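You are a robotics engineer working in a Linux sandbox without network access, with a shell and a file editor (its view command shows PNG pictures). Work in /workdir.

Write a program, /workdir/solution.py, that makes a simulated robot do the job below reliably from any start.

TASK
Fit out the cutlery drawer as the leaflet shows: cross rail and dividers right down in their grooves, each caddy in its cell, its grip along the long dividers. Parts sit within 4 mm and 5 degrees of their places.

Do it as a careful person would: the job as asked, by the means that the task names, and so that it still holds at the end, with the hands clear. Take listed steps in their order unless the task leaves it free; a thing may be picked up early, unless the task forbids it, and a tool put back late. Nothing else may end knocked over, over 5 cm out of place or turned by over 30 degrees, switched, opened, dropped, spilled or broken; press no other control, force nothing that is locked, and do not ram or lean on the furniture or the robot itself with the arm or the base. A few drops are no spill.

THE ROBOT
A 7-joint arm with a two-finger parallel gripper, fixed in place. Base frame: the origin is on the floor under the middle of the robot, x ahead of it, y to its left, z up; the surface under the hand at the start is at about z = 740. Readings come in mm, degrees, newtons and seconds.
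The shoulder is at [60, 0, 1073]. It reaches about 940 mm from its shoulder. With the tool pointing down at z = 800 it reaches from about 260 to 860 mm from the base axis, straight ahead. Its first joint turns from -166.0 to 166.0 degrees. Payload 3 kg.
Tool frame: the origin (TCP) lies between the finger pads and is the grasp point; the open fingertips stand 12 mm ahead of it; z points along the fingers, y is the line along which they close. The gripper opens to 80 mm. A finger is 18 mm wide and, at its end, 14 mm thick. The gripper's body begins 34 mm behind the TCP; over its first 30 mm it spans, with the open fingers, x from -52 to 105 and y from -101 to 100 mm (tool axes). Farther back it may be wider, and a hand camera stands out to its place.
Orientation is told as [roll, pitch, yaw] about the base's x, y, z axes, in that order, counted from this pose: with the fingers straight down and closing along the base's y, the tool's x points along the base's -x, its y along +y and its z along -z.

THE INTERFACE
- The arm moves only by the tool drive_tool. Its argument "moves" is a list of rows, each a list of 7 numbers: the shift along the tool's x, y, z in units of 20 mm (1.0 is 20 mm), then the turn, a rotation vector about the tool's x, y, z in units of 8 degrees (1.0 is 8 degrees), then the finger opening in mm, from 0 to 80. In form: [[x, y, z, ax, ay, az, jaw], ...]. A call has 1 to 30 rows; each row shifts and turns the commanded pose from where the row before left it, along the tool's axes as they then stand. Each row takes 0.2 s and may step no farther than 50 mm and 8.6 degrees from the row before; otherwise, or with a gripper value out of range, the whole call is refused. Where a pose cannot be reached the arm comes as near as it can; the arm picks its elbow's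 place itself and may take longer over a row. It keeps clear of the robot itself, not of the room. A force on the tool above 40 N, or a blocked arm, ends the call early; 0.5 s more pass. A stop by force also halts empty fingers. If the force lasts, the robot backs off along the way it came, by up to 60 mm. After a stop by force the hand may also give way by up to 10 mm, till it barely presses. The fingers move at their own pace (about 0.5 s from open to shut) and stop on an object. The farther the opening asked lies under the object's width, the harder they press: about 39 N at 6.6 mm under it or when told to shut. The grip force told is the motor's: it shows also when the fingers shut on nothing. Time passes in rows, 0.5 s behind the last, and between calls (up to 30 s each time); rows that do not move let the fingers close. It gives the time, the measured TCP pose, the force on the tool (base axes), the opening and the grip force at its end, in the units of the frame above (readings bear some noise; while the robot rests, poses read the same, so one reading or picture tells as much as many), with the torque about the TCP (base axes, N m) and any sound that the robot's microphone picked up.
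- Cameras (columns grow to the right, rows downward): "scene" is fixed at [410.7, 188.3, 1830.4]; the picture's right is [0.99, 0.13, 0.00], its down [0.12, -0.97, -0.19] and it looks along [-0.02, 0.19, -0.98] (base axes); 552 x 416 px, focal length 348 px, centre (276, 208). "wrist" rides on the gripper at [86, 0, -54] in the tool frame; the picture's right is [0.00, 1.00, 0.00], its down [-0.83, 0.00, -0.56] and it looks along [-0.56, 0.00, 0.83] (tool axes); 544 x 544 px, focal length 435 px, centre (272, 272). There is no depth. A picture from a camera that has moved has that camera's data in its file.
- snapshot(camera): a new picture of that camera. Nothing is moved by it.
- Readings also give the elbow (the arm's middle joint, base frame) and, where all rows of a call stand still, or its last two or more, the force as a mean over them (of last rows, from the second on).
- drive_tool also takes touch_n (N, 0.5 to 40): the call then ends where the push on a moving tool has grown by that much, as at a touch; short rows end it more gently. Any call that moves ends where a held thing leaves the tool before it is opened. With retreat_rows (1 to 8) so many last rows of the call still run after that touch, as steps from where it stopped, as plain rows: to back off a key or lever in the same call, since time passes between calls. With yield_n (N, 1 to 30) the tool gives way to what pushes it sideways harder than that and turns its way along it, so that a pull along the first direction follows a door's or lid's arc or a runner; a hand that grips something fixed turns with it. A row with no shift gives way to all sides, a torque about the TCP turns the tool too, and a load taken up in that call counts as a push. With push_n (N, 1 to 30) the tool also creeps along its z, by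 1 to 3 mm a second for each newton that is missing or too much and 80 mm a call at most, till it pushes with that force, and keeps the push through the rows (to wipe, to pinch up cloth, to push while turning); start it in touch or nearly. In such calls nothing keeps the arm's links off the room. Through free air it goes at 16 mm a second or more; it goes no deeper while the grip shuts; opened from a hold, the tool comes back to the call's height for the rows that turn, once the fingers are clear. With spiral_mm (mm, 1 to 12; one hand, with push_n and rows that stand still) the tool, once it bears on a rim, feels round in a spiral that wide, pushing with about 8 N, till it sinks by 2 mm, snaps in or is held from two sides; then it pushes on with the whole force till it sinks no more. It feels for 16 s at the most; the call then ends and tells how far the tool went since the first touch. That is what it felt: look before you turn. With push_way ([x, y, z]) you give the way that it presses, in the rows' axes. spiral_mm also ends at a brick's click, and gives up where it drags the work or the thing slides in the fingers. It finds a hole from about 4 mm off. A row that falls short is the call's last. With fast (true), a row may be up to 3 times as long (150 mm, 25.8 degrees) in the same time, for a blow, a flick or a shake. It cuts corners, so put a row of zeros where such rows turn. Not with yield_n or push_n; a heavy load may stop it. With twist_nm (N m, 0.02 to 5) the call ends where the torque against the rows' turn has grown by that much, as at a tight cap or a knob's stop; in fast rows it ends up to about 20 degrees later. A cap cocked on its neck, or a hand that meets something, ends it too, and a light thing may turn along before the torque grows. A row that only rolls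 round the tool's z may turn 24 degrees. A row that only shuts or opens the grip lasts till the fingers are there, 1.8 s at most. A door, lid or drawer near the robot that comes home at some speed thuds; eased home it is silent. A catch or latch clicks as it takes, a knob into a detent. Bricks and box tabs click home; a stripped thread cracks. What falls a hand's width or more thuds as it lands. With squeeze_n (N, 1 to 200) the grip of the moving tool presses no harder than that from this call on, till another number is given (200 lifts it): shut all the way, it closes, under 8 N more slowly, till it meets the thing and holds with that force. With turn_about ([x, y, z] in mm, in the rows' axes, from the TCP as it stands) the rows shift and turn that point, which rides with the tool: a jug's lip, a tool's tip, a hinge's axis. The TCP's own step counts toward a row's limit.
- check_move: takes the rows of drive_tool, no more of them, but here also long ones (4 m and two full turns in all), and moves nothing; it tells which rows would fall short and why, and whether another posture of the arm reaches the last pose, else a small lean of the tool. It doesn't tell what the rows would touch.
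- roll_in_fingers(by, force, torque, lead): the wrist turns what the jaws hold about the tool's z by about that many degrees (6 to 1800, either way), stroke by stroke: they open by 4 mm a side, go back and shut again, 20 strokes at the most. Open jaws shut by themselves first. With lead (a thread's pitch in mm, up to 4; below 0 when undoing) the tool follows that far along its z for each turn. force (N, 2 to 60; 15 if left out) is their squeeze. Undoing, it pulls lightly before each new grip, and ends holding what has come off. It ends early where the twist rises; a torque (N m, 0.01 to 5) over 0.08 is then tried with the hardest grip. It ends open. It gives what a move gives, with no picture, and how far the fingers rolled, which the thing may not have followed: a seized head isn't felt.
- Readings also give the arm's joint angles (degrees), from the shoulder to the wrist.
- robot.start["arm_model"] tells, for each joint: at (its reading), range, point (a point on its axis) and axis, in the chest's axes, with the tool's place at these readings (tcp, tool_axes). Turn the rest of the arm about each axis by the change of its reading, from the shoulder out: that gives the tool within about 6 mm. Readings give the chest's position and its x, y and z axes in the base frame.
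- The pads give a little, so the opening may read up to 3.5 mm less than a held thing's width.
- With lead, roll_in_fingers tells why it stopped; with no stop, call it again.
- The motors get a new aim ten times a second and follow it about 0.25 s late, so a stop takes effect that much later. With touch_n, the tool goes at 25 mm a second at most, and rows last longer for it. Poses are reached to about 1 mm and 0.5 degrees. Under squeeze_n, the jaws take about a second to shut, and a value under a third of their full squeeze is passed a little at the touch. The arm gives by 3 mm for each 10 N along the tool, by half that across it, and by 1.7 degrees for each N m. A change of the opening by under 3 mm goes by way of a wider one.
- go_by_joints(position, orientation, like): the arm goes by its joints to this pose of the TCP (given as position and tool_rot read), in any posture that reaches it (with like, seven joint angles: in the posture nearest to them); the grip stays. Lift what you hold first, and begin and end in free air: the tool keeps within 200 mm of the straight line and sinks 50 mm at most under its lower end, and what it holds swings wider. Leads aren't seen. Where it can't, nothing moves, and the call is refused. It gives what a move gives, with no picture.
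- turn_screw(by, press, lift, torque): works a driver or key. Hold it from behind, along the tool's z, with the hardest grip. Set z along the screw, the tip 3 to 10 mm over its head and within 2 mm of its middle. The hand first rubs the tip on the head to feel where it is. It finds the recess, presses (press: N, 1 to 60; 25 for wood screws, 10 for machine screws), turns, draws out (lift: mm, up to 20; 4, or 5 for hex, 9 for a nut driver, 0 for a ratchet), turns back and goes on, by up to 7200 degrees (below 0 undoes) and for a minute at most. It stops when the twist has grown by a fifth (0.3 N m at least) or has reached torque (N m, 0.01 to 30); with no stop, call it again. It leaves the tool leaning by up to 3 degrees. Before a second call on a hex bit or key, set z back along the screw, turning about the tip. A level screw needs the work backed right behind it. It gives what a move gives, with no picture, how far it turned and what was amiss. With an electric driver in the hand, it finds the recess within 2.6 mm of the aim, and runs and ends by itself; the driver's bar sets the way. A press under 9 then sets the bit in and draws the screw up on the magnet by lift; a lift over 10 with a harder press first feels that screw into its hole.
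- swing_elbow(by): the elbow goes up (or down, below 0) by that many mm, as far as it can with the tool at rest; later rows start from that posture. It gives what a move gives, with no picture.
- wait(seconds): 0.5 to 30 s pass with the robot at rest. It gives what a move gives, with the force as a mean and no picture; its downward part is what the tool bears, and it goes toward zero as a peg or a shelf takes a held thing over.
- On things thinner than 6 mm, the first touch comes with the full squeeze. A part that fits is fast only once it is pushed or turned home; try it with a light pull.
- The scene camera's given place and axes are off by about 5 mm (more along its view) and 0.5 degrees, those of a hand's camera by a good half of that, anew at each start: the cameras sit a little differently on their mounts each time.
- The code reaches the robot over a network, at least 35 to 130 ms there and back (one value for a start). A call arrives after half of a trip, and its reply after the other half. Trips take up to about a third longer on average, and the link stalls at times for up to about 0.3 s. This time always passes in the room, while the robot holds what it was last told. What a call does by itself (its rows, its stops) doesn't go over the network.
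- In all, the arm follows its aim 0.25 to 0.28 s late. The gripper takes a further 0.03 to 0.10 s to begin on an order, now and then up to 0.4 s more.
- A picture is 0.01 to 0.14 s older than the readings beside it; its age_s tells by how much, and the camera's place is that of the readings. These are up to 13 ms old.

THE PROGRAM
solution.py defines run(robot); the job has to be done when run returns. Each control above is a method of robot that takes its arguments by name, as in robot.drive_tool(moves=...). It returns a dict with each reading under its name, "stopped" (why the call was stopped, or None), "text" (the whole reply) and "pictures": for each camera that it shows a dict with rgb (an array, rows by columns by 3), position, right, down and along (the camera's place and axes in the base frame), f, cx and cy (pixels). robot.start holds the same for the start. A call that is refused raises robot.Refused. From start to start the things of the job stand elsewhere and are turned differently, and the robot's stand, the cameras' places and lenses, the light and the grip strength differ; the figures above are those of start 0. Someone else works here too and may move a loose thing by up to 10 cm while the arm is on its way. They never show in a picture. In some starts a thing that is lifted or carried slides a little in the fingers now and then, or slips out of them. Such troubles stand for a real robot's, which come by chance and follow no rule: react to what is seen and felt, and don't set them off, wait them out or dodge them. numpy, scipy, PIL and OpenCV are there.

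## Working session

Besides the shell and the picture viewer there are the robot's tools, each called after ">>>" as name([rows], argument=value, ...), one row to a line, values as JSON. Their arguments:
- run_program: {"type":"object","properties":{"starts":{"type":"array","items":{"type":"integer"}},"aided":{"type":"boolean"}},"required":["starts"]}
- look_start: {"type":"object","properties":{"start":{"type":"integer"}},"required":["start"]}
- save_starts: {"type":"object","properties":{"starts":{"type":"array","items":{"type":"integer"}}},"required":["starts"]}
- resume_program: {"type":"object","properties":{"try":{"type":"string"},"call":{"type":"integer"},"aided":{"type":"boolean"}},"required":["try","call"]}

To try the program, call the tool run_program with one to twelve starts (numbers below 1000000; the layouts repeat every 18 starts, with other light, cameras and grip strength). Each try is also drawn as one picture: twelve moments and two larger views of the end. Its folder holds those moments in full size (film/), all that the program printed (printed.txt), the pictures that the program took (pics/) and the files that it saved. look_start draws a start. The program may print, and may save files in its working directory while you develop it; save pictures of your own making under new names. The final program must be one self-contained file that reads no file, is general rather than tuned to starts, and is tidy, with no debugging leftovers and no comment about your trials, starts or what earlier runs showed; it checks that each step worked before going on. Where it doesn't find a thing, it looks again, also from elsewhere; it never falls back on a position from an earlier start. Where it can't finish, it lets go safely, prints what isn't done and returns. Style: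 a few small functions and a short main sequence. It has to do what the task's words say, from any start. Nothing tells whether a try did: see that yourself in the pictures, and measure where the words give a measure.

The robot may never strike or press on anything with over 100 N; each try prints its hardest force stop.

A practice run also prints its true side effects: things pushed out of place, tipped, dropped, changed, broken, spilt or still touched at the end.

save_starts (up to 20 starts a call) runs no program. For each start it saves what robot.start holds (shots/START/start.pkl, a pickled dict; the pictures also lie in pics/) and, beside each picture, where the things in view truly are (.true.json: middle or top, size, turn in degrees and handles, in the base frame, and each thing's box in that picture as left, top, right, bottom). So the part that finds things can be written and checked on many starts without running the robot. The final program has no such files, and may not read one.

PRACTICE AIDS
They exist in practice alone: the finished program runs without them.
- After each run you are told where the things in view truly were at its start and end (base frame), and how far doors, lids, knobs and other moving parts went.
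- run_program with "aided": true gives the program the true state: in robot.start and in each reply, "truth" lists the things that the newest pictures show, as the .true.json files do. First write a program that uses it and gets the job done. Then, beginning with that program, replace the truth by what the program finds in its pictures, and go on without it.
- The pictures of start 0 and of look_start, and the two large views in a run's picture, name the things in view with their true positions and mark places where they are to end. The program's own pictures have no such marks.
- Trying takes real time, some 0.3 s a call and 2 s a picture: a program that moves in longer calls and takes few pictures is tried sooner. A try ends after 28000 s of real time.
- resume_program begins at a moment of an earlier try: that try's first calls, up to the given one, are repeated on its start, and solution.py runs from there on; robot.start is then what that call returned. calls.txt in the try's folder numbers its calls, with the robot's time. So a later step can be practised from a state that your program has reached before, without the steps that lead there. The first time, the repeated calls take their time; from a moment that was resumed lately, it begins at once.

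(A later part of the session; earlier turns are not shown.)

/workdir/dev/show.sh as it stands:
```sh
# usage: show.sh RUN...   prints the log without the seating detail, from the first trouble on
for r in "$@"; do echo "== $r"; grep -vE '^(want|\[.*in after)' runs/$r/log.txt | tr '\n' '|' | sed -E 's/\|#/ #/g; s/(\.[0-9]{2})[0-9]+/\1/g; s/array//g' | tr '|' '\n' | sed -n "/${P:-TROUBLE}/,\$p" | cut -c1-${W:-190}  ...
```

```bash
cd /workdir; cat src/c_find.py src/c_seat.py
```

```text
def redness(views, thing, others=()):
    """How much more red than green a thing is, by the middle of what is in view of it."""
    shape = thing.shape
    core = shape.centre + (shape.points - shape.centre) * (0.95 if shape is DRAWER else 0.8)
    core = apply(thing.T, core[shape.points[:, 2] == RIM] if shape is DRAWER else core)
    values = np.concatenate([view.redness[view.pixels(core[view.sees(core, others)])] for view in views])
    return np.median(values) if len(values) else 0


# How surely a redness, counted from the drawer's, is of each colour.
TINTS = {"wood": ([-0.12, 0], [0, 1]), "white": ([-0.45, -0.35, -0.12, -0.06], [0, 1, 1, 0]), "green": ([-0.45, -0.35], [1, 0])}


def facing(drawer):
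    """The drawer's pose, turned so that its y points away from the robot and towards the leaflet."""
    return drawer.T if (drawer.T[:3, 3] - SHOULDER) @ drawer.T[:3, 1] > 0 else drawer.T @ HALF_TURN


def over_drawer(drawer, point, margin):
    x, y, _ = apply(inv(drawer.T), point[None])[0]
    return abs(x) < 140 + margin and -164 - margin < y < 146 + margin


class Search:
    """Looks for parts of one shape and of the given colours in pictures of one spot, apart from the known things."""

    def __init__(self, views, shape, colours, spot, known):
        self.views, self.shape, self.spot, self.known = views, shape, spot, list(known)
        self.drawer, self.table = known[0], known[0].T[2, 3]
        self.chance = np.random.default_rng(0)
        self.probe = self.chance.permutation(len(shape.whole.points))[:60]
        self.colours = [np.pad(sum(np.interp(view.redness - self.drawer.redness, *TINTS[colour]) for colour in colours), (0, 1))
                        for view in views]

    def edge_maps(self, reach):
        """For each view and each of 12 directions, how strong an unexplained edge lies within reach pixels."""
        disc = cv2.getStructuringElement(cv2.MORPH_ELLIPSE, (2 * reach + 1,) * 2)
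        maps = []
        for view in self.views:
            explained = np.zeros(view.field.shape, np.uint8)
            for thing in self.known:
                points, _ = view.edges_of(Thing(thing.shape.whole, thing.T), self.known)
                explained[view.pixels(apply(thing.T, points))] = 1
            field = blurred(view.field * (1 - cv2.dilate(explained, np.ones((5, 5)))), 1)
            strength, turn = abs(field), np.angle(-field)
            layers = (strength * np.exp(4 * np.cos(turn - k * np.pi / 6) - 4) for k in range(12))
            maps.append(np.array([np.pad(cv2.blur(cv2.dilate(layer, disc), (reach, reach)), (0, 1)) for layer in layers]))
        return maps

    def support(self, maps, a, b):
        """How well each view bears out edges at points a that run towards points b."""
        turns = (np.round(np.angle((view.project(b) - view.project(a)) @ [1, 1j]) * 12 / np.pi) for view in self.views)
        return np.array([layers[(turn.astype(int) % 12, *view.pixels(a))].mean(-1)
                         for view, layers, turn in zip(self.views, maps, turns)])

    def rate(self, maps, poses):
        """How well poses of the shape agree with the edges and colours in the pictures."""
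        points, along, centre = self.shape.whole.points[self.probe], self.shape.whole.along[self.probe], self.shape.centre
        core = apply(poses, centre + 0.8 * (points - centre))
        colour = np.max([colours[view.pixels(core)].mean(-1) for view, colours in zip(self.views, self.colours)], 0)
        return colour * self.support(maps, apply(poses, points), apply(poses, points + along)).mean(0)

    def lines(self):
        """The straight edges in space on which the views agree best, as pairs of ends."""
        heights = self.table + np.array([(h, h + d) for h in range(0, 120, 2) for d in range(-72, 73, 3)])
        maps, found, least = self.edge_maps(1), [], 20 + self.shape.radius / 5
        for view, colours in zip(self.views, self.colours):
            grey = cv2.normalize(view.image.sum(2), None, 0, 255, cv2.NORM_MINMAX, cv2.CV_8U)
            for ends in cv2.createLineSegmentDetector(quant=1).detect(grey)[0].reshape(-1, 2, 2) + 0.5:
                u, v = ends.mean(0).astype(int)
                rays = np.c_[(ends - view.centre) / view.f, [1, 1]] @ view.T[:3, :3].T
                a, b = (view.T[:3, 3] + rays[k] * (heights[:, [k]] - view.T[2, 3]) / rays[k, 2] for k in (0, 1))
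                length = norm(b - a, axis=1)
                slope = abs(b - a)[:, 2] / length
                keep = (length > least) & (length < 2 * self.shape.radius) & (slope < 0.35)
                keep &= (norm((a + b) / 2 - self.spot, axis=1) < 260) & (apply(inv(facing(self.drawer)), a)[:, 1] < 260)
                if keep.any() and colours[max(v - 3, 0):v + 4, max(u - 3, 0):u + 4].max() > 0.7:
                    points = np.linspace(a[keep], b[keep], 10, axis=1)
                    score = self.support(maps, points, points + (b - a)[keep, None] / 100).mean(0) - 0.3 * slope[keep]
                    best = score.argmax()
                    found.append((score[best] * min(length[keep][best], 3 * least) ** 0.5, points[best, [0, -1]]))
        return [ends for _, ends in sorted(found, key=lambda line: -line[0])[:90]]

    def laid_along(self, maps, a, b, count=1500):
        """The best pose of those that lay some edge of the shape along the line from a to b."""
        shape, run = self.shape.whole, (b - a) / norm(b - a)
        pick = self.chance.integers(len(shape.points), size=count)
        x = shape.along[pick] * self.chance.choice([-1, 1], (count, 1))
        own = np.tile(np.eye(4), (count, 1, 1))
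        own[:, :3] = np.stack([x, np.roll(x, 1, 1), abs(np.roll(x, 2, 1)), shape.points[pick]], 2)
        line = pose((a + b) / 2, np.degrees(np.arctan2(run[1], run[0])), -np.degrees(np.arcsin(run[2])))
        poses = line @ motion(np.outer(self.chance.uniform(-180, 180, count), np.eye(6)[3])) @ inv(own)
        foot = apply(poses, shape.points[self.probe])[..., 2].min(1) - self.table
        return poses[(self.rate(maps, poses) * (foot > -5) * (foot < 90)).argmax()]

    def study(self, T, standing):
        """The part that best explains the pictures near pose T, with how well it does so."""
        shape, size = self.shape, self.shape.high[0]
        if not standing:
            spread, hold = [3, 2, 2, 6, 100 / size, 100 / size], [9, 9, 9, 20, 9, 9]
        elif shape is CADDY:
            spread, hold = [2, 2, 4, 6, 6, 3], [5, 5, 5, 8, 8, 5]
        else:
            spread, hold = [4, 1.5, 1, 0, 0, 30 / size], [5, 5, 2, 0.3, 0.3, 2]
        turns = [np.eye(4), pose(yaw=90)] if shape is CADDY else [np.eye(4)] if shape is SHORT else [
            turn @ flip for turn in (np.eye(4), HALF_TURN) for flip in [np.eye(4), UPSIDE_DOWN][:1 if standing else 2]]
        found = []
        for kind, turn in itertools.product([shape] if size < 50 else [RAIL, LONG], turns):
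            part = Thing(kind if standing else kind.whole, T @ turn)
            wander(self.views, part, spread, self.known, blurs=(2.5, 2, 1.5, 1, 1))
            part.quality, part.shape = fit(self.views, part, hold, self.known, reaches=(3, 2, 2)), kind
            found.append(part)
        part = max(found, key=lambda part: part.quality)
        tint = redness(self.views, part, self.known) - self.drawer.redness
        part.colour = "green" if tint < -0.4 else "white" if tint < -0.08 else "wood"
        part.tint, part.all = tint, [round(float(p.quality), 2) for p in found]
        return part

    def best_of(self, poses, standing):
        """The parts that turn out to be at some of the guessed poses."""
        found = []
        while len(poses):
            tries, maps = [], self.edge_maps(1)
            for T in poses[np.argsort(-self.rate(self.edge_maps(3), poses))]:
                if len(tries) < (4 if standing or self.shape.radius > 50 else 12) and not any(norm(offset(T, other)) < 12 for other in tries):
                    tries.append(T)
            parts = [self.study(T, standing) for T in tries]
            for part in parts:
                part.rating = self.rate(maps, part.T[None])[0]
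                part.merit = part.quality * part.rating
            part = max(parts, key=lambda part: part.merit)
            DEBUG.append(parts)
            if part.merit < (0.22 if standing or self.shape is not CADDY else 0.17) or part.quality < 0.5:
                break
            found.append(part)
            self.known.append(part)
            poses = poses[norm(apply(poses, part.shape.centre[None])[:, 0] - part.middle(), axis=1) > 15]
        return found

    def standing(self, inside):
        """The parts that stand on the table or on a board and, if asked for, inside the drawer."""
        poses = scan(self.views, self.shape, self.table + (6 if self.shape is CADDY else BOARD), self.spot, 280, count=600)
        return self.best_of(np.array([T for T in poses if inside or not over_drawer(self.drawer, T[:3, 3], 8)]), True)

    def lying(self, guess):
        """The parts that lie anyhow."""
        maps = self.edge_maps(3)
        return self.best_of(np.array([guess, *(self.laid_along(maps, *ends) for ends in self.lines())]), False)


DEBUG = []


# ---------------------------------------------------------------- putting a part in by feel

class Seating:
    """Lowers a held part into its home. Places and loads are told for the two ends of its foot."""

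    def __init__(self, arm, shape, home, grip):
        self.arm, self.shape, self.home, self.grip, self.half = arm, shape, home, grip, shape.high[0]
        self.rim = 50 if shape is SHORT else RIM - FLOOR
        self.margin = 2 + self.half / 70
        self.want, self.trim = np.array([[0, 0, self.rim + self.margin + 2]] * 2), np.zeros((2, 3))

    def hand(self):
        a, b = self.want + self.trim
        _, yaw, rise = np.degrees((b - a) / (2 * self.half))
        return self.home @ pose((a + b) / 2, yaw, -rise) @ inv(self.grip)

    def step(self):
        """Goes to the wanted place, feels the loads, and gives way to those from the side."""
        arm, corners = self.arm, np.array([[-self.half, 0, 0], [self.half, 0, 0]])
        arm.drive([self.hand()], rest=4, touch_n=20)
        T = inv(self.home) @ arm.H @ self.grip
        self.at = apply(T, corners) - corners
        force, torque = (arm.wrench - self.free) @ self.home[:3, :3]
        torque = 1000 * torque + np.cross(apply(inv(self.home), arm.H[None, :3, 3])[0] - T[:3, 3], force)
        self.load = force / 2 + np.outer([-1, 1], [0, torque[2], -torque[1]]) / (2 * max(self.half, 100))
        self.side = np.c_[[force[0]] * 2, self.load[:, 1]] * [abs(force[0]) > 1.5, abs(self.load[:, 1]).max() > 0.9]
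        if VERBOSE:
            print('     want', self.want.ravel(), 'at', self.at.ravel(), 'load', self.load.ravel(), arm.stopped or '')
        miss = self.want - self.at
        miss[:, 0] = miss[:, 0].mean()
        self.want[:, :2] += (self.side * [0.15, 0.3]).clip(-0.7, 0.7)
        if not self.side.any() and self.load[:, 2].sum() < 1:
            self.trim += 0.6 * miss * (abs(miss).max(0) > [0.55, 0.55, 1])

    def sink(self, ends, depth, edges=()):
        """Lowers the given ends to a height; False where they meet something before."""
        for _ in range(40):
            height = self.want[ends, 2].max()
            below = max((edge + self.margin for edge in edges if edge - self.margin - 2 < height), default=height)
            if norm(self.side) < 3:
                self.want[ends, 2] = max(depth, height - np.clip(height - below, 1.5, 8))
            self.step()
            if self.load[ends, 2].max() > 0.9 + 0.5 * norm(self.side) + 0.9 * (self.half < 50):
                return False
            if self.at[ends, 2].max() < depth + 1.5:
                return True
        return False

    def work_in(self, ends, depth, edges=()):
        """Lowers the given ends; where they meet an edge, lifts them and tries a little beside."""
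        start = self.want.copy()
        away = (0 in ends) - (1 in ends)
        for count, (along, across) in enumerate(TRIALS):
            if self.sink(ends, depth, edges) or self.at[:, 2].max() < 10:
                print('   ', ends, 'in after', count)
                return
            if away:
                depth = min(depth, self.at[ends[0], 2] - self.margin)
            self.want[ends, 2] += 3.5
            self.step()
            self.want[:, 0] = start[:, 0] + along if not away else np.clip(self.want[:, 0] + 0.5 * away, -2.5, 2.5)
            self.want[ends, 1] = start[ends, 1] + across
            self.step()
        raise Trouble(f"the {self.shape.name} won't go in")

    def run(self):
        self.arm.go(self.hand())
        self.arm.drive([], rest=6)
        self.free = self.arm.wrench
        self.step()
        self.step()
        if self.shape is not CADDY:
            for end, away in ((0, 0.7), (1, -0.3)):
                self.want[:, 0] = away * self.half / 100
                self.work_in([end], self.rim - self.margin - 1.5)
        self.want[:, 0] = self.want[:, 0] / 2
        self.work_in([0, 1], -6, {LONG: [24.7, 0], CADDY: [self.rim, 50, 0]}.get(self.shape, [0]))
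        self.want[:, 2] -= 1.5
        self.step()
        print('    seated', self.at.ravel(), self.load.ravel())


TRIALS = [(along, across * size) for size in (0.7, 1.2, 1.8)
          for along, across in ((0, 1), (0, -1), (size, 0), (-size, 0), (size, -1), (-size, 1))]
```

```bash
cd /workdir; cat src/d_grips.py
```

```text
# ---------------------------------------------------------------- ways to hold a part

HAND = Shape("hand", [(-20, 20, -96, 96, 33, 40), (-27, 27, -104, 104, 40, 56), (-34, 34, -106, 106, 56, 100),
                      (-107, 55, -22, 22, 42, 100), (-55, 55, -55, 55, 100, 260)])
FINGERTIP = Shape("fingertip", [(-9, 9, 0, 15, -12, 8), (-10, 10, 3, 25, 8, 33)])
BUMP = Shape("bump", [(-9, 9, 0, 15, -16, -8)])
LEAFLET = Shape("leaflet", [(-300, 300, 0, 60, 0, 310)])
OPENING = {RAIL: 22, LONG: 22, SHORT: 22, CADDY: 13}
LANDMARKS = {RAIL: [-131, -PITCH, 0, PITCH, 131], LONG: [-137, SHORT_Y, 137], SHORT: [-30, 30], CADDY: [-26, 26]}


def clear(H, things):
    return not any(Thing(HAND, H).touches(thing) for thing in things)


def top_grips(shape):
    """Grips from above, fit for putting a part in, with a landmark in view: (cost, the part's pose in the hand)."""
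    depths = {CADDY: (16, 7), SHORT: (17, 8)}.get(shape, (22, 15, 8))
    for turn, along, pitch, depth in itertools.product((0, 180), range(-100, 101, 4), range(-20, 21, 4), depths):
        marks = (np.array(LANDMARKS[shape]) - along) * np.cos(np.radians(turn))
        if (abs(along) < shape.high[0] - (27 if depth < 20 else 70) and abs(marks).min() > 15
                and ((-70 < marks) & (marks < -8 - depth)).any()):
            yield abs(along) / 5 + abs(pitch) - depth, inv(pose((along, 0, shape.high[2] - depth), turn, pitch))


def pinches(shape):
    """Where the fingers can close on a part: (a frame with y along their closing, the width there)."""
    if shape is CADDY:
        for at in (-16, 0, 16):
            yield from ((pose((at, 0, 44)), 4), (pose((at, 0, 25)), 55), (pose((0, at, 25), 90), 59))
        return
    for at in np.linspace(-1, 1, 3 if shape is SHORT else 9) * (shape.high[0] - 14):
        yield from ((pose((at, 0, z)), 8) for z in (12, 38))
        yield from ((pose((at, y, 25), roll=90), 50) for y in (-2, 2))
    if shape is SHORT:
        yield from ((pose((0, y, z), 90), 60.5) for y in (-2, 2) for z in (8, 25, 42))


def any_grips(part):
    """All grips on a part as it lies: (cost, the hand's pose, the part's pose in the closed hand, the width)."""
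    for (frame, width), turn, pitch, back in itertools.product(pinches(part.shape), (0, 180), range(0, 360, 10), (0, 10)):
        held = frame @ pose(yaw=turn, pitch=pitch) @ pose((0, 0, back))
        for roll in (0, -16, 16, -32, 32) if width < 5 else [0]:
            H = part.T @ held @ pose(roll=roll)
            if tilt(H) < 95:
                yield tilt(H) + abs(roll) + back + norm(frame[:3, 3] - part.shape.centre) / 3, H, inv(held), width


def presses(part, yaw):
    """Upright hand poses that rest the shut fingertips on top of a part, near its middle first."""
    half = part.shape.high - part.shape.centre
    heights = half / abs(part.T[2, :3]).clip(1e-3)
    for along, across, turn in itertools.product((0, 0.45, -0.45), (0, 0.5, -0.5), (90, -90, 0, 180)):
        spot = part.shape.centre + half * [along, 0, across] * (heights > heights.min())
        yield pose(apply(part.T, spot[None])[0] + [0, 0, heights.min() + 12], yaw + turn)


def upright_stands(shape):
    """Poses in the drawer's frame where a part can stand to be gripped anew: on the front panel or the back wall."""
    ledges = (-154, PANEL), (141, RIM)
    if shape in (RAIL, LONG):
        return [pose((0, *ledge), yaw) for ledge in ledges for yaw in (0, 180)]
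    flips = [np.eye(4), UPSIDE_DOWN][:1 if shape is CADDY else 2]
    return [pose((x, *ledge), yaw) @ flip for ledge in ledges for x in (-100, 33, 100) for yaw in range(0, 360, 30) for flip in flips]


def halfway_stands(shape):
    """Where a part can rest between two turns: a long one on end against a side wall, another on its side on the panel."""
    x, y, _ = shape.high
    if shape in (RAIL, LONG):
        return [pose((121.4 * side, -89, FLOOR), pitch=3 * side) @ pose(yaw=yaw, pitch=90 * end) @ pose((-x * end, 0, -25))
                for side in (-1, 1) for yaw in (-90, 90) for end in (-1, 1)]
    middle, sides = (20, (0, 90, 180, 270)) if shape is CADDY else (25, (0, 180))
    return [pose((0, -154, PANEL + (x if turn % 180 else y)), yaw, roll=90) @ pose((0, 0, -middle), turn)
            for yaw in (-90, 90, 0, 180) for turn in sides]


def flat_stands(shape):
    """Where a long part can lie with room all round it: across a back corner of the drawer."""
    return [pose((96 * side, 101, RIM + 4), yaw - 45 * side, roll=roll) @ pose((0, 0, -25))
            for side in (-1, 1) for yaw in (0, 180) for roll in (-90, 90) if shape in (RAIL, LONG)]


def on_end(shape, T):
    return shape in (RAIL, LONG) and abs(T[2, 0]) > 0.9


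def marks(view, shape, grip):
    """How many pixels the cross edges of a held part lie off their places."""
    part = Thing(shape.whole, view.hand @ grip)
    points, uv, normal, weight = view.trace(part, (), 8)
    miss = ((view.project(apply(part.T, points)) - uv) * normal).sum(1)
    return {tuple(point): miss for point, miss, normal, weight in zip(points, miss, normal, weight)
            if abs(normal[1]) > 0.95 and weight > 0.3}


def in_hand(view, shape, grip):
    """The held part's pose in the hand as a picture shows it, sought ever farther from where it was gripped."""
    found, chance = [], np.random.default_rng(0)
    for drop in [0, *range(20)]:
        slide = motion([0, 0, -drop, 0, 0, 0] + chance.normal(size=6) * [1, 0, 0, 0, 1, 0] * min(drop, 3))
        part = Thing(shape.whole if shape is SHORT else shape, view.hand @ slide @ grip)
        wander([view], part, [2, 0.3, 2, 0, 2, 0], blurs=(6, 4, 3, 2))
        quality = fit([view], part, [3, 1, 3, 0, 3, 0], reaches=(8, 5, 4, 3))
        T = inv(view.hand) @ part.T
        misses = np.array([*marks(view, shape, T).values()])
        aside = abs((T @ inv(grip))[0, 3])
        found.append((quality + (abs(misses) < 1.5).sum() / (100 if shape is CADDY else 40) - aside / 25 - drop / 400, T))
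    DEBUG.append(found)
    quality, T = max(found, key=lambda option: option[0])
    print('  in hand', round(quality, 2), offset(grip, T))
    return T
```

```bash
cd /workdir; cat src/e_job.py
```

```text
# ---------------------------------------------------------------- the job

PLAN = [(RAIL, [("wood", pose((0, RAIL_Y, FLOOR)))]),
        (LONG, [("wood", pose((x, 0, FLOOR), 90)) for x in (0, -PITCH, PITCH)]),
        (SHORT, [("wood", pose((x, SHORT_Y, FLOOR))) for x in (-33, 33)]),
        (CADDY, [(colour, pose((x, CELL_Y, FLOOR), 90))
                 for colour, x in (("green", -99), ("white", -33), ("white", 33), ("green", 99))])]


class Job:
    def __init__(self, arm):
        self.arm, self.drawer, self.table = arm, None, TABLE
        self.placed = []        # the parts that are in, in the drawer's frame
        self.loose = []         # the parts seen standing about
        self.held = None        # the part in the fingers, in the hand's frame
        self.lost = None        # the last part handled, where it was last known to be
        self.origin = None      # where the held part stood
        self.bumps = []         # where fingers were stopped by something unseen
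        self.chance = np.random.default_rng(0)

    def contents(self):
        return [Thing(part.shape, self.drawer.T @ part.T) for part in self.placed]

    def things(self):
        return [self.drawer, *self.contents(), *self.loose]

    # ------------------------------------------------------------ the drawer

    def locate_drawer(self, *guesses):
        self.drawer = find_drawer(self.arm, self.placed, guesses)
        self.table = self.drawer.T[2, 3]

    def sight_drawer(self, views):
        """Corrects the drawer's pose by new pictures; seeks it anew if it has been moved."""
        for view in views:
            view.riders += [Thing(self.held.shape, view.hand @ self.held.T)] if self.held else []
        before = self.drawer.T
        quality = fit(views, self.drawer, [2, 2, 0, 0, 0, 1], self.contents(), reaches=(8, 5, 3, 2, 2))
        print('  drawer', round(quality, 2), offset(before, self.drawer.T))
        if quality < 0.6:
            self.locate_drawer(before)

    def view_drawer(self):
        views = [self.arm.look(apply(self.drawer.T, np.array([[0, 15, 40]]))[0], 300, turn, 62) for turn in (45, -30)]
        self.sight_drawer(views)
        return views

    def draw_near(self):
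        """Pulls the empty drawer a little nearer if its far places are beyond the arm."""
        arm, T = self.arm, self.drawer.T
        lack = max(norm(((T @ slot)[:3, 3] - SHOULDER)[:2]) - (838 if shape is CADDY else 783)
                   for shape, slots in PLAN for _, slot in slots)
        if lack > 0:
            start, touch, end = (facing(self.drawer) @ pose((33, y, RIM - 5), 90) for y in (-105, -125, -125 - min(lack, 40)))
            arm.jaw = 4
            arm.go(raised(start, 80))
            arm.go(start, step=20)
            arm.move(touch, step=5)
            arm.move(end, step=4)
            print('  pulled', lack, arm.wrench.ravel(), arm.stopped)
            arm.go(arm.H @ pose((8, 0, 0)))
            arm.go(raised(arm.H, 80))
            self.locate_drawer(pose((end - touch)[:3, 3]) @ T)

    # ------------------------------------------------------------ finding the next part

    def look_round(self, spot, distance):
        self.arm.jaw, turn = 80, self.chance.uniform(-25, 25)
        return [self.arm.look(spot, distance, turn + side, slope) for side, slope in ((-50, 65), (10, 85), (70, 65))]

    def survey(self, shape, spot, awry):
        """Notes the parts of one kind that stand around a spot and, of the colours in awry, those that lie there."""
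        if awry:
            self.view_drawer()
        spot, self.loose = np.r_[spot[:2], self.table + 35], []
        views, colours = self.look_round(spot, 420), ["green", "white"] if shape is CADDY else ["wood"]
        self.loose = Search(views, shape, colours, spot, self.things()).standing(inside=bool(awry))
        for colour in awry:
            self.loose += Search(views, shape, [colour], spot, self.things()).lying(self.lost.T if self.lost else pose(spot))
        self.loose.sort(key=lambda part: (part.merit < 0.3, tilt(part.T) < 20, norm(part.middle() - self.drawer.middle())))
        print('seek', shape.name, awry, [(p.shape.name[:2], p.colour[:2], int(100 * p.quality), int(100 * p.rating), p.middle(), int(tilt(p.T))) for p in self.loose])

    def confirm(self, part, slot):
        """Corrects a part's pose by a close look; False if it isn't there."""
        arm, grip, before = self.arm, self.top_grip(part, slot), part.T
        if grip is None:
            views = self.look_round(part.middle(), 240 + part.shape.radius)
            quality = fit(views, part, [3, 3, 3, 5, 5, 5], self.things(), reaches=(8, 6, 4, 3, 2, 2))
        else:
            arm.jaw, H = OPENING[part.shape], part.T @ inv(grip)
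            arm.go(raised(H, 100))
            arm.go(H @ pose((0, 0, 75)))
            views = [arm.snap()]
            if part.shape is CADDY:
                wander(views, part, [2, 2, 3, 4, 4, 2], self.things(), blurs=(5, 4, 3, 2, 1.5))
                quality = fit(views, part, [3, 3, 3, 5, 5, 3], self.things(), reaches=(6, 4, 3, 2))
            else:
                levels = [z for z in self.table + np.array([0, BOARD, RIM, PANEL]) if abs(z - part.T[2, 3]) < 4]
                part.T = pose((*part.T[:2, 3], [*levels, part.T[2, 3]][0]), heading(part.T))
                quality = fit(views, part, [3, 3, 0, 0, 0, 2], self.things(), reaches=(8, 6, 4, 3, 2))
        print('  close', len(views), round(quality, 2), part.middle(), tilt(part.T), 'moved', offset(before, part.T))
        return quality > (0.45 if grip is None and part.shape is CADDY else 0.5)

    def seek(self, shape, slots):
        """The next part of a kind and its slot: the part that was lost, else the one best seen beside the drawer."""
        sides = sorted(apply(self.drawer.T, np.array([[330, 0, 40], [-330, 0, 40]])), key=bearing,
                       reverse=shape in (RAIL, LONG))
        around = apply(self.drawer.T, np.array([[0, 0, 0], [-260, 220, 0], [260, 220, 0], [-560, 50, 0], [560, 50, 0]]))
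        colours = sorted({slot.colour for slot in slots})
        looks = [(spot, []) for spot in sides] + [(spot, colours) for spot in (*sides, *around)]
        for look in [None, self.lost and (self.lost.middle(), [self.lost.colour]), *looks]:
            if look:
                self.survey(shape, *look)
            for part in self.loose[:]:
                free = [slot for slot in slots if part.shape is shape and slot.colour == part.colour]
                if free:
                    self.loose.remove(part)
                    if self.confirm(part, free[0].T):
                        self.lost = part
                        return part, free[0]
        raise Trouble(f"no {shape.name} is found")

    # ------------------------------------------------------------ gripping

    def has_room(self, H, width, part):
        """Whether the open hand can get to pose H at a part."""
        before, tips = H @ pose((0, 0, 60)), fingers(H, min(80, width + 14), FINGERTIP)
        leaflet = Thing(LEAFLET, facing(self.drawer) @ pose((0, 230, 0), roll=-28))
        return (all(map(reachable, (H, before, raised(H, 105))))
                and min(tip.lowest() for tip in tips) > part.lowest() - 1 and Thing(HAND, H).lowest() > self.table + 10
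                and clear(H, [part, *self.things()]) and clear(before, [leaflet, *self.things()])
                and not any(tip.touches(thing) for tip in tips for thing in self.things() + self.bumps))

    def homes(self, shape, slot, grip, slack=0):
        """The hand poses that would put a part so gripped in its slot, the best first."""
        ends = [self.drawer.T @ slot @ turn @ inv(grip) for turn in [np.eye(4), HALF_TURN][:1 if shape is LONG else 2]]
        ends = [H for H in ends if reachable(H, slack) and reachable(raised(H, 130), slack)
                and clear(raised(H, slack / 2), [self.drawer, *self.contents()])]
        return sorted(ends, key=lambda H: abs(twist(H) + 25) - 400 * (shape is CADDY) * (H[:3, 0] @ self.drawer.T[:3, 1]))

    def top_grip(self, part, slot):
        """The best grip that takes a standing part straight to its slot, if there is one."""
        if part.shape is SHORT and tilt(part.T) > 90:
            part.T = part.T @ UPSIDE_DOWN
        if tilt(part.T) > 16 or part.shape is not CADDY and (tilt(part.T) > 7 or abs(part.T[2, 0]) * part.shape.radius > 3):
            return None
        options = [(cost + abs(twist(part.T @ inv(grip)) + 25) / 200, grip) for cost, grip in top_grips(part.shape)]
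        for _, grip in sorted(options, key=lambda option: option[0]):
            H = part.T @ inv(grip)
            if self.has_room(H, 6, part) and Thing(HAND, H).lowest() > self.table + 28 and self.homes(part.shape, slot, grip):
                return grip
        return None

    def grasp(self, part, grip, width):
        """Shuts the fingers on a part and checks that it is between them."""
        self.arm.set_jaw(0)
        print('  grip', self.arm.width, self.arm.wrench.ravel())
        if abs(self.arm.width - width + 0.3) > 2 + width / 25:
            self.arm.set_jaw(min(80, self.arm.width + 14))
            raise Trouble(f"the fingers missed the {part.shape.name}")
        self.held, self.bumps = Thing(part.shape, grip, part.colour), []

    def pick(self, part, grip):
        """Grips a standing part from above and lifts it. Returns its marks in the hand."""
        arm, shape, H = self.arm, part.shape, part.T @ inv(grip)
        arm.jaw = OPENING[shape]
        arm.go(H @ pose((0, 0, 75)))
        arm.go(H @ pose((0, 0, 25)), exact=True)
        if not arm.move(H, touch_n=6):
            raise Trouble("the hand met something")
        self.grasp(part, motion(offset(arm.H, H) * [1, 0, 1, 0, 1, 0]) @ grip, 4 if shape is CADDY else 8)
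        view = arm.snap()
        if shape is not CADDY:
            part.T = view.hand @ self.held.T
            fit([view], part, [0, 1, 0, 0, 0, 0], reaches=(10, 6, 4))
            self.held.T = inv(view.hand) @ part.T
        self.origin = None if over_drawer(self.drawer, part.middle(), 0) else arm.H @ self.held.T
        print('  held', offset(np.eye(4), self.held.T))
        arm.go(raised(arm.H, 105), step=25)
        return marks(view, shape, self.held.T)

    # ------------------------------------------------------------ standing a part up anew

    def route(self, H):
        """The way down to a hand pose. A hand that is to lean far is turned high over the table."""
        if tilt(H) < 30:
            return [raised(H, 105)]
        hub = (pose(SHOULDER, bearing(self.drawer.T[:3, 3])) @ pose((500, 0, 90)))[:3, 3]
        turned = pose(hub - H[:3, 3]) @ H
        above = [raised(H, dz) for dz in (260, 180) if reachable(raised(H, dz))] + [raised(H, 105)]
        return [pose(hub, twist(turned) + bearing(hub) + 45), turned, above[0]]

    def free_grips(self, part):
        """The handiest of the grips on a part that the hand has room for."""
        grips = sorted(any_grips(part), key=lambda grip: grip[0] + self.chance.uniform(0, 12))
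        return list(itertools.islice((grip for grip in grips if self.has_room(grip[1], grip[3], part)), 250))

    def turn_for(self, shape, grips, stands):
        """How a part can be taken and set down on one of the stands: the hand's pose, the grip, its width, the stand."""
        options = [(cost + tilt(T @ inv(grip)), H, grip, width, T) for cost, H, grip, width in grips
                   for T in (self.drawer.T @ stand for stand in stands)
                   if tilt(T @ inv(grip)) < 100 and (abs(inv(grip)[0, 3]) < 45 or not on_end(shape, T))]
        checks = 0
        for _, H, grip, width, T in sorted(options, key=lambda option: option[0]):
            if checks < 60 and self.has_room(T @ inv(grip), width, Thing(shape, T)):
                checks += 1
                if all(self.arm.can_follow([*self.route(A @ pose((0, 0, 60))), A]) for A in (T @ inv(grip), H)):
                    return H, grip, width, T
        return None

    def next_turn(self, part):
        """A turn that stands a part upright or, failing that, leaves it where further turns can."""
        shape, grips, upright = part.shape, self.free_grips(part), upright_stands(part.shape)
        halfway = (self.turn_for(shape, grips, [stand]) for stand in halfway_stands(shape))
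        halfway = (turn for turn in halfway if turn and self.turn_for(shape, self.free_grips(Thing(shape, turn[-1])), upright))
        return self.turn_for(shape, grips, upright) or next(halfway, None) or self.turn_for(shape, grips, flat_stands(shape))

    def restand(self, part):
        """Takes a part that is awry or far off, and stands it on the drawer."""
        turn = self.next_turn(part)
        if not turn:
            return self.drag(part)
        H, grip, width, T = turn
        print('  turn', width, tilt(H), tilt(T @ inv(grip)), offset(np.eye(4), inv(grip)), offset(self.drawer.T, T))
        self.arm.jaw, self.origin = min(80, width + 14), None
        for A in (*self.route(H @ pose((0, 0, 60))), H @ pose((0, 0, 60)), H @ pose((0, 0, 25))):
            self.arm.go(A)
        if not self.arm.move(H, step=2.5, touch_n=5) and norm(offset(H, self.arm.H)[:3]) > 4:
            self.bumps += fingers(self.arm.H, self.arm.jaw, BUMP)
        self.grasp(part, grip, width)
        for A in self.route(H)[::-1]:
            self.arm.go(A, step=25)
        self.set_down(T)

    def can_drag(self, part, shift):
        """Whether a part can slide so far and stay on the table; a small one must then have a grip."""
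        moved = Thing(part.shape, pose(shift) @ part.T)
        core = apply(part.T, part.shape.centre + 0.7 * (part.shape.whole.points - part.shape.centre))
        swept = np.vstack([core + share * shift for share in (0.3, 0.6, 1)])
        before, after = apply(inv(facing(self.drawer)), np.array([part.middle(), moved.middle()]))[:, 1]
        return (min(-150, before - 1) < after < 200 - part.shape.radius
                and not any(thing.shape.contains(apply(inv(thing.T), swept)).any() for thing in self.things() + self.bumps)
                and (part.shape.radius > 50 or self.free_grips(moved)))

    def drag(self, part):
        """Slides a part that has no grip where it lies to a freer place, with the shut fingertips pressed on it."""
        arm, frame = self.arm, facing(self.drawer)
        ways = self.chance.permutation(range(0, 360, 45)) if part.shape.radius < 50 else (-90, -100, -80, 90)
        for way, length in itertools.product(ways, (70, 110, 40)):
            shift = length * (frame @ pose(yaw=way))[:3, 0]
            for H in presses(part, heading(frame)) if self.can_drag(part, shift) else ():
                if all(self.has_room(pose(share * shift) @ H, -14, part) for share in (0, 0.5, 1)):
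                    print('  drag', way, length, offset(frame, H))
                    arm.jaw = 0
                    arm.go(raised(H, 105))
                    arm.go(raised(H, 20), step=25)
                    arm.move(raised(H, -10), step=2, touch_n=4)
                    arm.move(pose(shift) @ arm.H, step=5, push_n=5)
                    print('  dragged', offset(frame, arm.H), arm.wrench.ravel(), arm.stopped)
                    arm.go(raised(arm.H, 105), step=20)
                    return
        self.lost = None
        raise Trouble(f"the {part.shape.name} is out of reach")

    def set_down(self, T, early=35):
        """Sets the held part down at pose T, where it may touch that many mm early, and draws the hand back."""
        arm, shape = self.arm, self.held.shape
        to_wall = on_end(shape, T) * np.sign((inv(self.drawer.T) @ T)[0, 3]) * self.drawer.T[:3, 0]
        H = pose(-10 * to_wall) @ T @ inv(self.held.T)
        for A in self.route(H):
            arm.go(A, step=25)
        arm.go(raised(H, 75 if on_end(shape, T) else 30), exact=True, step=25)
        borne = not arm.move(raised(H, -15), step=2, touch_n=5)
        print('  set down', offset(H, arm.H), arm.wrench.ravel())
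        if not borne or arm.H[2, 3] > H[2, 3] + early:
            raise Trouble(f"the {shape.name} can't be set down")
        if on_end(shape, T):
            arm.move(raised(arm.H, 4))
            arm.move(pose(18 * to_wall) @ arm.H, step=0.7, touch_n=1.5)
            print('  wall', offset(H, arm.H), arm.wrench.ravel())
            arm.move(raised(arm.H, -8), step=1, touch_n=4)
        self.lost, self.held = Thing(shape, T, self.held.colour), None
        self.loose = [self.lost]
        arm.set_jaw(min(80, arm.width + 10))
        arm.go(arm.H @ pose((0, 0, 60)), step=15)
        for A in self.route(arm.H)[::-1]:
            arm.go(A)

    # ------------------------------------------------------------ putting a part in

    def exact_slot(self, shape, slot):
        """A slot's pose in the drawer, given the play of the parts that it is made of."""
        if shape is LONG:
            return pose((self.placed[0].T[:3, 3] - [0, RAIL_Y, FLOOR]) * [0.5, 0.5, 0]) @ slot
        if shape is SHORT:
            grooves = [(part.T @ pose((SHORT_Y, 0, 0)))[:3, 3] for part in self.placed if part.shape is LONG]
            left, right = sorted((at for at in grooves if abs(at[0] - slot[0, 3]) < 40), key=lambda at: at[0])
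            return pose((*(left + right)[:2] / 2, FLOOR), np.degrees(np.arctan2(*(right - left)[1::-1])))
        return slot

    def put(self, slot, seen):
        """Carries the held part to its slot, checks that it hasn't slid in the fingers, and seats it."""
        arm, held, shape = self.arm, self.held, self.held.shape
        H = self.homes(shape, slot, held.T, slack=6)[0]
        arm.go(raised(pose(self.drawer.T[:3, :3] @ (-slot[:3, 3] * [0.5, 1, 0])) @ H, 130), step=35)
        views = [arm.snap()]
        arm.go(raised(H, 85))
        views.append(arm.snap())
        now = marks(views[-1], shape, held.T)
        shifts = [abs(now.get(point, 99) - miss) for point, miss in seen.items()]
        print('  width', arm.width, 'marks', np.array(shifts) if shape is not CADDY else '')
        if arm.width < 2:
            raise Trouble(f"the {shape.name} slipped out")
        if shape is CADDY:
            held.T = in_hand(views[-1], shape, held.T)
        elif shifts and np.median(shifts) > 3 and norm(offset(held.T, in_hand(views[-1], shape, held.T))[:3]) > 3:
            raise Trouble(f"the {shape.name} slid in the fingers")
        self.sight_drawer(views)
        homes = self.homes(shape, self.exact_slot(shape, slot), held.T, slack=6)
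        if not homes:
            raise Trouble(f"the {shape.name} can't be put in as it is held")
        Seating(arm, shape, homes[0] @ held.T, held.T).run()
        self.lost, self.held = Thing(shape, self.drawer.T @ slot, held.colour), None
        arm.set_jaw(min(16, OPENING[shape]))
        arm.go(raised(arm.H, 90), step=20)

    def inspect(self, shape, slot):
        """Checks by eye that a part sits in its slot, and notes where the parts in the drawer now are."""
        self.arm.jaw = 80
        self.placed.append(Thing(shape, slot))
        views = self.view_drawer()
        things = self.contents()
        for part, thing in zip(self.placed, things):
            fit(views, thing, [1, 0.5, 0, 0, 0, 0.3], [self.drawer, *(other for other in things if other is not thing)])
            part.T = inv(self.drawer.T) @ thing.T
        quality = fit(views, things[-1], [1, 0.5, 2, 0.3, 1, 0.3], [self.drawer, *things[:-1]])
        miss = offset(self.drawer.T @ slot, things[-1].T)
        print('    inspect', shape.name, round(quality, 2), miss)
        if quality < 0.45 or norm(miss[:3]) > 3.5 or norm(miss[3:]) > 3:
            self.placed.pop()
            raise Trouble(f"the {shape.name} doesn't sit right")
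        self.lost = None

    def free_hand(self):
        """After a step has failed: draws the hand back and sets down what it still holds."""
        arm, self.loose = self.arm, []
        if self.held and arm.width < 2:
            self.lost, self.held = Thing(self.held.shape, arm.H @ self.held.T, self.held.colour), None
        if not self.held:
            arm.move(arm.H @ pose((0, 0, 30)), step=15)
        for H in filter(reachable, self.route(arm.H)[::-1]):
            arm.move(H, step=20)
        if self.held:
            self.put_back()

    def put_back(self):
        """Stands the held part where it came from, or else on the drawer as suits its grip."""
        arm, held, origin, self.origin = self.arm, self.held, self.origin, None
        if arm.width < 10:
            held.T = in_hand(arm.snap(), held.shape, held.T)
        if origin is not None and reachable(origin @ inv(held.T), slack=6):
            return self.set_down(origin, early=11)
        self.view_drawer()
        stands = upright_stands(held.shape) + (flat_stands(held.shape) or halfway_stands(held.shape))
        hands = [self.drawer.T @ stand @ inv(held.T) for stand in stands]
        self.set_down(min(hands, key=lambda H: tilt(H) + abs(twist(H)) / 9 + 999 * (not reachable(H))) @ held.T)

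    def fill(self, shape, slots):
        """Puts in the parts of one kind, trying anew where a step fails."""
        slots, trouble = [Thing(shape, T, colour) for colour, T in slots], None
        for _ in range(len(slots) + 12):
            try:
                if trouble:
                    self.free_hand()
                trouble = None
                part, slot = self.seek(shape, slots)
                print('PART', shape.name, part.colour)
                grip = self.top_grip(part, slot.T)
                if grip is None:
                    self.restand(part)
                    continue
                self.put(slot.T, self.pick(part, grip))
                self.inspect(shape, slot.T)
                slots.remove(slot)
                if not slots:
                    return
            except Trouble as error:
                print('TROUBLE', error)
                trouble = error
        raise trouble or Trouble(f"a {shape.name} won't stand")

    def give_up(self, reason):
        """Lowers what is still held until it is borne, lets go, lifts the hand clear and tells what is left."""
        arm = self.arm
        if self.held and arm.width > 2:
            arm.move(raised(arm.H, self.table + 15 - arm.H[2, 3]), step=5, touch_n=5)
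            arm.set_jaw(min(80, arm.width + 10))
        arm.move(raised(arm.H, 120), step=20)
        left = [shape.name for shape, slots in PLAN for _ in slots][len(self.placed):]
        print(f"Not done, because {reason}. Still to be put in: {', '.join(left)}.")


def run(robot):
    job = Job(Arm(robot))
    try:
        job.locate_drawer()
        job.draw_near()
        for shape, slots in PLAN:
            job.fill(shape, slots)
    except (Trouble, robot.Refused) as trouble:
        job.give_up(trouble)
```

```bash
cd /workdir; P=TROUBLE N=90 W=200 sh dev/show.sh 030_start8; cat dev/drop.py dev/tg.py
```

```text
== 030_start8
TROUBLE the test drop #17 #18
drawer 0.94 [ 0.1 0.2 0. 0. 0. -0. ] #19 #20 #21
seek long divider ['wood'] [('lo', 'wo', 65, 46, ([272.8, 555.1, 752.4]), 95), ('lo', 'wo', 92, 53, ([155.9, 668.7, 775.1]), 0), ('lo', 'wo', 91, 44, ([121.2, 704.4, 775. ]), 0)] #22 #23 #24
close 3 0.87 [276.7 550.9 748. ] 110.31 moved [-0.9 2.6 7. 14.9 1.7 1.4]
PART long divider wood
drag -90 70 [-165.1 58.8 25.3 0. 0. 180. ]
dragged [-164.4 -11.1 26.9 0.2 -0.1 179.8] [ 3.2 0.9 5.3 0.1 -0. 0. ] None #25
close 1 0.84 [155.1 668.6 774.3] 1.20e-06 moved [-0.6 0.4 -0.8 -0.1 -0.1 0. ]
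PART long divider wood
grip 7.4 [-0.1 -0.4 0.1 -0. 0. -0. ] #26
held [ -0.6 0.3 -27.9 0. 0.2 0. ] #27 #28
width 7.4 marks [0.2 0.1 0. 0. ]
drawer 0.9 [-0.5 -3.4 0. 0. 0. 0.8]
seated [ 0.6 0.2 -1.2 0.6 0.6 -0.2] [ 0.9 -0.5 4.9 0.9 -0. 2.4] #29 #30
drawer 0.92 [ 0.2 0.6 0. 0. 0. -0. ]
inspect long divider 0.86 [ 0.2 0.5 -1.1 -0.1 -0.2 -0. ] #31
close 1 0.78 [120.1 705. 774.3] 1.20e-06 moved [-0.4 1.2 -0.7 -0.1 -0.1 -0.1]
PART long divider wood
grip 7.5 [-0.3 0. 0.4 0. -0. 0. ] #32
held [ -0.4 0.3 -27.3 -0. -0.1 0. ] #33 #34
width 7.5 marks [0.1 0.1 0.1 0. ]
drawer 0.89 [-0. -0.5 0. 0. 0. 0. ]
seated [ 0.4 0.6 -0.3 0.4 0.7 0.1] [-1. -0.3 3.1 -1. -0.7 5.3] #35 #36
drawer 0.91 [-0.2 0.4 0. 0. 0. 0. ]
inspect long divider 0.85 [ 0.1 0.4 -1.3 -0.2 -0.2 -0.2] #37 #38 #39
seek long divider [] [] #40 #41 #42
seek long divider [] [] #43 #44
drawer 0.91 [ 0.1 -0. 0. 0. 0. 0. ] #45 #46 #47
seek long divider ['wood'] [('lo', 'wo', 62, 51, ([264.8, 547.1, 751.2]), 92)] #48 #49 #50
close 3 0.86 [268.2 543.9 748.8] 107.59 moved [-0.4 4.2 5.6 14.9 1. -0.1]
PART long divider wood
drag -90 70 [-166. 53.3 25.8 0. 0. 180. ]
dragged [-165.6 -17.2 27.1 0.2 -0.1 179.9] [ 2.8 1. 5.4 0. -0. -0. ] None #51 #52
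drawer 0.9 [-0. -0.5 0. 0. 0. 0.1] #53 #54 #55
seek long divider ['wood'] [('lo', 'wo', 79, 46, ([265.7, 545. , 750.8]), 100)] #56 #57 #58
close 3 0.86 [268.1 542.5 748.5] 111.77 moved [-0.7 3.4 4.4 11.7 1.6 0.6]
PART long divider wood
drag -90 70 [-176.6 -8.7 29.1 0. 0. 90. ]
dragged [-177.4 -80.3 29.5 0.2 0.1 90. ] [ 1.9 0.4 5.2 0.1 -0. -0. ] None #59 #60
drawer 0.9 [ 0. -0.2 0. 0. 0. 0.1] #61 #62 #63
seek long divider ['wood'] [('lo', 'wo', 63, 47, ([263.9, 544.3, 753.6]), 93)] #64 #65 #66
close 3 0.79 [267. 542.2 749.1] 108.74 moved [ 0.8 2.2 4.8 14.9 -0.5 -0.6]
PART long divider wood
drag -90 70 [-177.5 -9.1 29. 0. 0. 90. ]
dragged [-177.3 -80.4 29.6 0.4 -0.2 89.9] [ 2.9 2.6 4.3 0.1 -0. -0. ] None #67 #68
drawer 0.92 [ 0.1 -0.2 0. 0. 0. -0. ] #69 #70 #71
seek long divider ['wood'] [('lo', 'wo', 80, 44, ([262.8, 544.9, 751.4]), 100)] #72 #73 #74
close 3 0.86 [262.8 544.7 751.2] 102.39 moved [-0.2 0.8 0.1 2.2 0.1 0.1]
PART long divider wood
drag -90 70 [-182.8 -10.7 29.7 0. 0. 90. ]
dragged [-184.4 -79.8 29.5 -0. -0.1 89.8] [ 2.9 3. 4.6 0.1 -0. 0. ] None #75 #76
drawer 0.91 [-0. -0.4 0. 0. 0. 0.1] #77 #78 #79
seek long divider ['wood'] [('lo', 'wo', 78, 47, ([260.4, 545.7, 751.9]), 99)] #80 #81 #82
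close 3 0.91 [260.4 545.5 751.7] 100.59 moved [-0.1 0.4 0.2 1.2 -0. 0.1]
PART long divider wood
drag -90 70 [-185.1 -11.2 29.8 0. 0. 90. ]
dragged [-184.9 -80. 29.4 0.2 -0.4 89.8] [ 2.6 3.1 4.7 0.1 -0.1 0. ] None #83 #84
drawer 0.94 [ 0.2 -0.2 0. 0. 0. 0. ] #85 #86 #87
seek long divider ['wood'] [('lo', 'wo', 82, 47, ([259.2, 546.1, 752.1]), 99)] #88 #89 #90
close 3 0.92 [259.3 546.2 752.2] 99.05 moved [ 0.1 0.1 0. -0. -0. -0.1]
PART long divider wood
drag -90 70 [-186.6 -11.2 29.9 0. 0. 90. ]
dragged [-185.5 -80.6 29.8 0.5 -0.1 89.8] [ 3.4 3. 4.9 0.1 -0.1 -0. ] None #91 #92
drawer 0.92 [-0.1 0. 0. 0. 0. 0. ] #93 #94 #95
seek long divider ['wood'] [('lo', 'wo', 84, 46, ([258.8, 546.1, 752.3]), 98)] #96 #97 #98
close 3 0.91 [259.2 545.9 751.3] 102.33 moved [0.1 0.6 0.6 3.6 0.1 0.4]
PART long divider wood
drag -90 70 [-186.3 -11.4 29.7 0. 0. 90. ]
dragged [-186.2 -80.9 29.2 0.2 0.2 90. ] [ 2.3 2.8 4.6 0.1 -0. -0.1] None #99 #100
drawer 0.92 [ 0. -0.1 0. 0. 0. 0. ] #101 #102 #103
seek long divider ['wood'] [('lo', 'wo', 84, 48, ([258.8, 545.7, 751.9]), 99)] #104 #105 #106
close 3 0.89 [259.1 545.6 751.9] 102.60 moved [0.1 1.3 0.3 3. 0.1 0.2]
PART long divider wood
drag -90 70 [-186.2 -11.5 30.4 0. 0. 90. ]
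dragged [-186.2 -80.6 29.3 -0. 0. 90.1] [ 2.8 2.7 4.7 0.1 -0. -0. ] None #107 #108
drawer 0.91 [0. 0. 0. 0. 0. 0.] #109 #110 #111
seek long divider ['wood'] [('lo', 'wo', 86, 50, ([258.9, 545.9, 752.1]), 99)] #112 #113 #114
close 3 0.91 [259.1 545.7 751.7] 101.29 moved [-0.1 0.5 0.4 1.9 0.1 0.2]
PART long divider wood
drag -90 70 [-186.3 -11.3 29.9 0. 0. 90. ]
dragged [-187.1 -81.2 29.2 0.1 -0.1 89.9] [ 2.9 2.6 4.8 0.1 -0.1 -0. ] None #115 #116
drawer 0.93 [ 0.1 -0.4 0. 0. 0. 0.1] #117 #118 #119
seek long divider ['wood'] [('lo', 'wo', 86, 50, ([258.7, 545.3, 751.4]), 99)] #120 #121 #122
close 3 0.9 [258.6 545.2 752.1] 101.58 moved [-0.1 1.7 -0.1 2.4 -0. -0.1]
PART long divider wood
drag -90 70 [-186.5 -11.4 30.4 0. 0. 90. ]
dragged [-186.6 -81.1 29.5 0.3 0. 89.9] [ 2.6 2.9 4.3 0. -0.1 -0. ] None #123 #124
drawer 0.93 [-0.2 -0. 0. 0. 0. 0.1] #125 #126 #127
seek long divider ['wood'] [('lo', 'wo', 82, 48, ([258.4, 545. , 752.3]), 99)] #128 #129 #130
close 3 0.9 [258.6 544.9 751.9] 100.80 moved [-0. 0.3 0.2 1.7 0.1 0.3]


# experiment: let one part of a chosen kind fall on the way, and go on until that kind is in
def _drop_run(robot):
    seed = int(abs(robot.start['pictures']['scene']['rgb'].astype(int).sum())) % 100000
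    rng = np.random.default_rng(seed)
    job = Job(Arm(robot)); arm = job.arm
    target = int(rng.choice(TARGETS)); count = [0]; put = job.put
    def faulty(slot, seen):
        count[0] += 1
        if count[0] != target + 1: return put(slot, seen)
        H = job.homes(job.held.shape, slot, job.held.T, slack=6)[0]
        path = between(arm.H, raised(pose(job.drawer.T[:3, :3] @ (-slot[:3, 3] * [0.5, 1, 0])) @ H, 130), 35)
        if CORRIDOR:
            F = facing(job.drawer); T = inv(F) @ arm.H @ job.held.T
            T = F @ pose((rng.uniform(-185, -160), T[1, 3], 45), 0, rng.choice([-22, -22, 22])) @ pose(yaw=heading(T))
            A = T @ inv(job.held.T); arm.go(raised(A, 70)); arm.go(A, step=15); arm.set_jaw(20); arm.set_jaw(0)
            raise Trouble('the test drop')
        k = rng.integers(0, len(path) + 1) if rng.random() < .85 else 0
        arm.aim = arm.H
        rows = arm.rows(path[:k + 1 if k else 0], 2)
        for r in rows[max(k - 1, 0):]: r[6] = 11.
        arm.note(robot.drive_tool(moves=rows)); arm.set_jaw(0)
        print('DROP', k, len(path)); builtins.print('drop', target, k, len(path))
        raise Trouble('the test drop')
    job.put = faulty
    job.locate_drawer(); job.draw_near()
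    done = 0
    for shape, slots in PLAN:
        job.fill(shape, slots); done += len(slots)
        if done > target and target < 4: break
run = _drop_run
TARGETS = [4, 4, 5, 5, 5, 6, 7, 8, 9]
CORRIDOR = False
```

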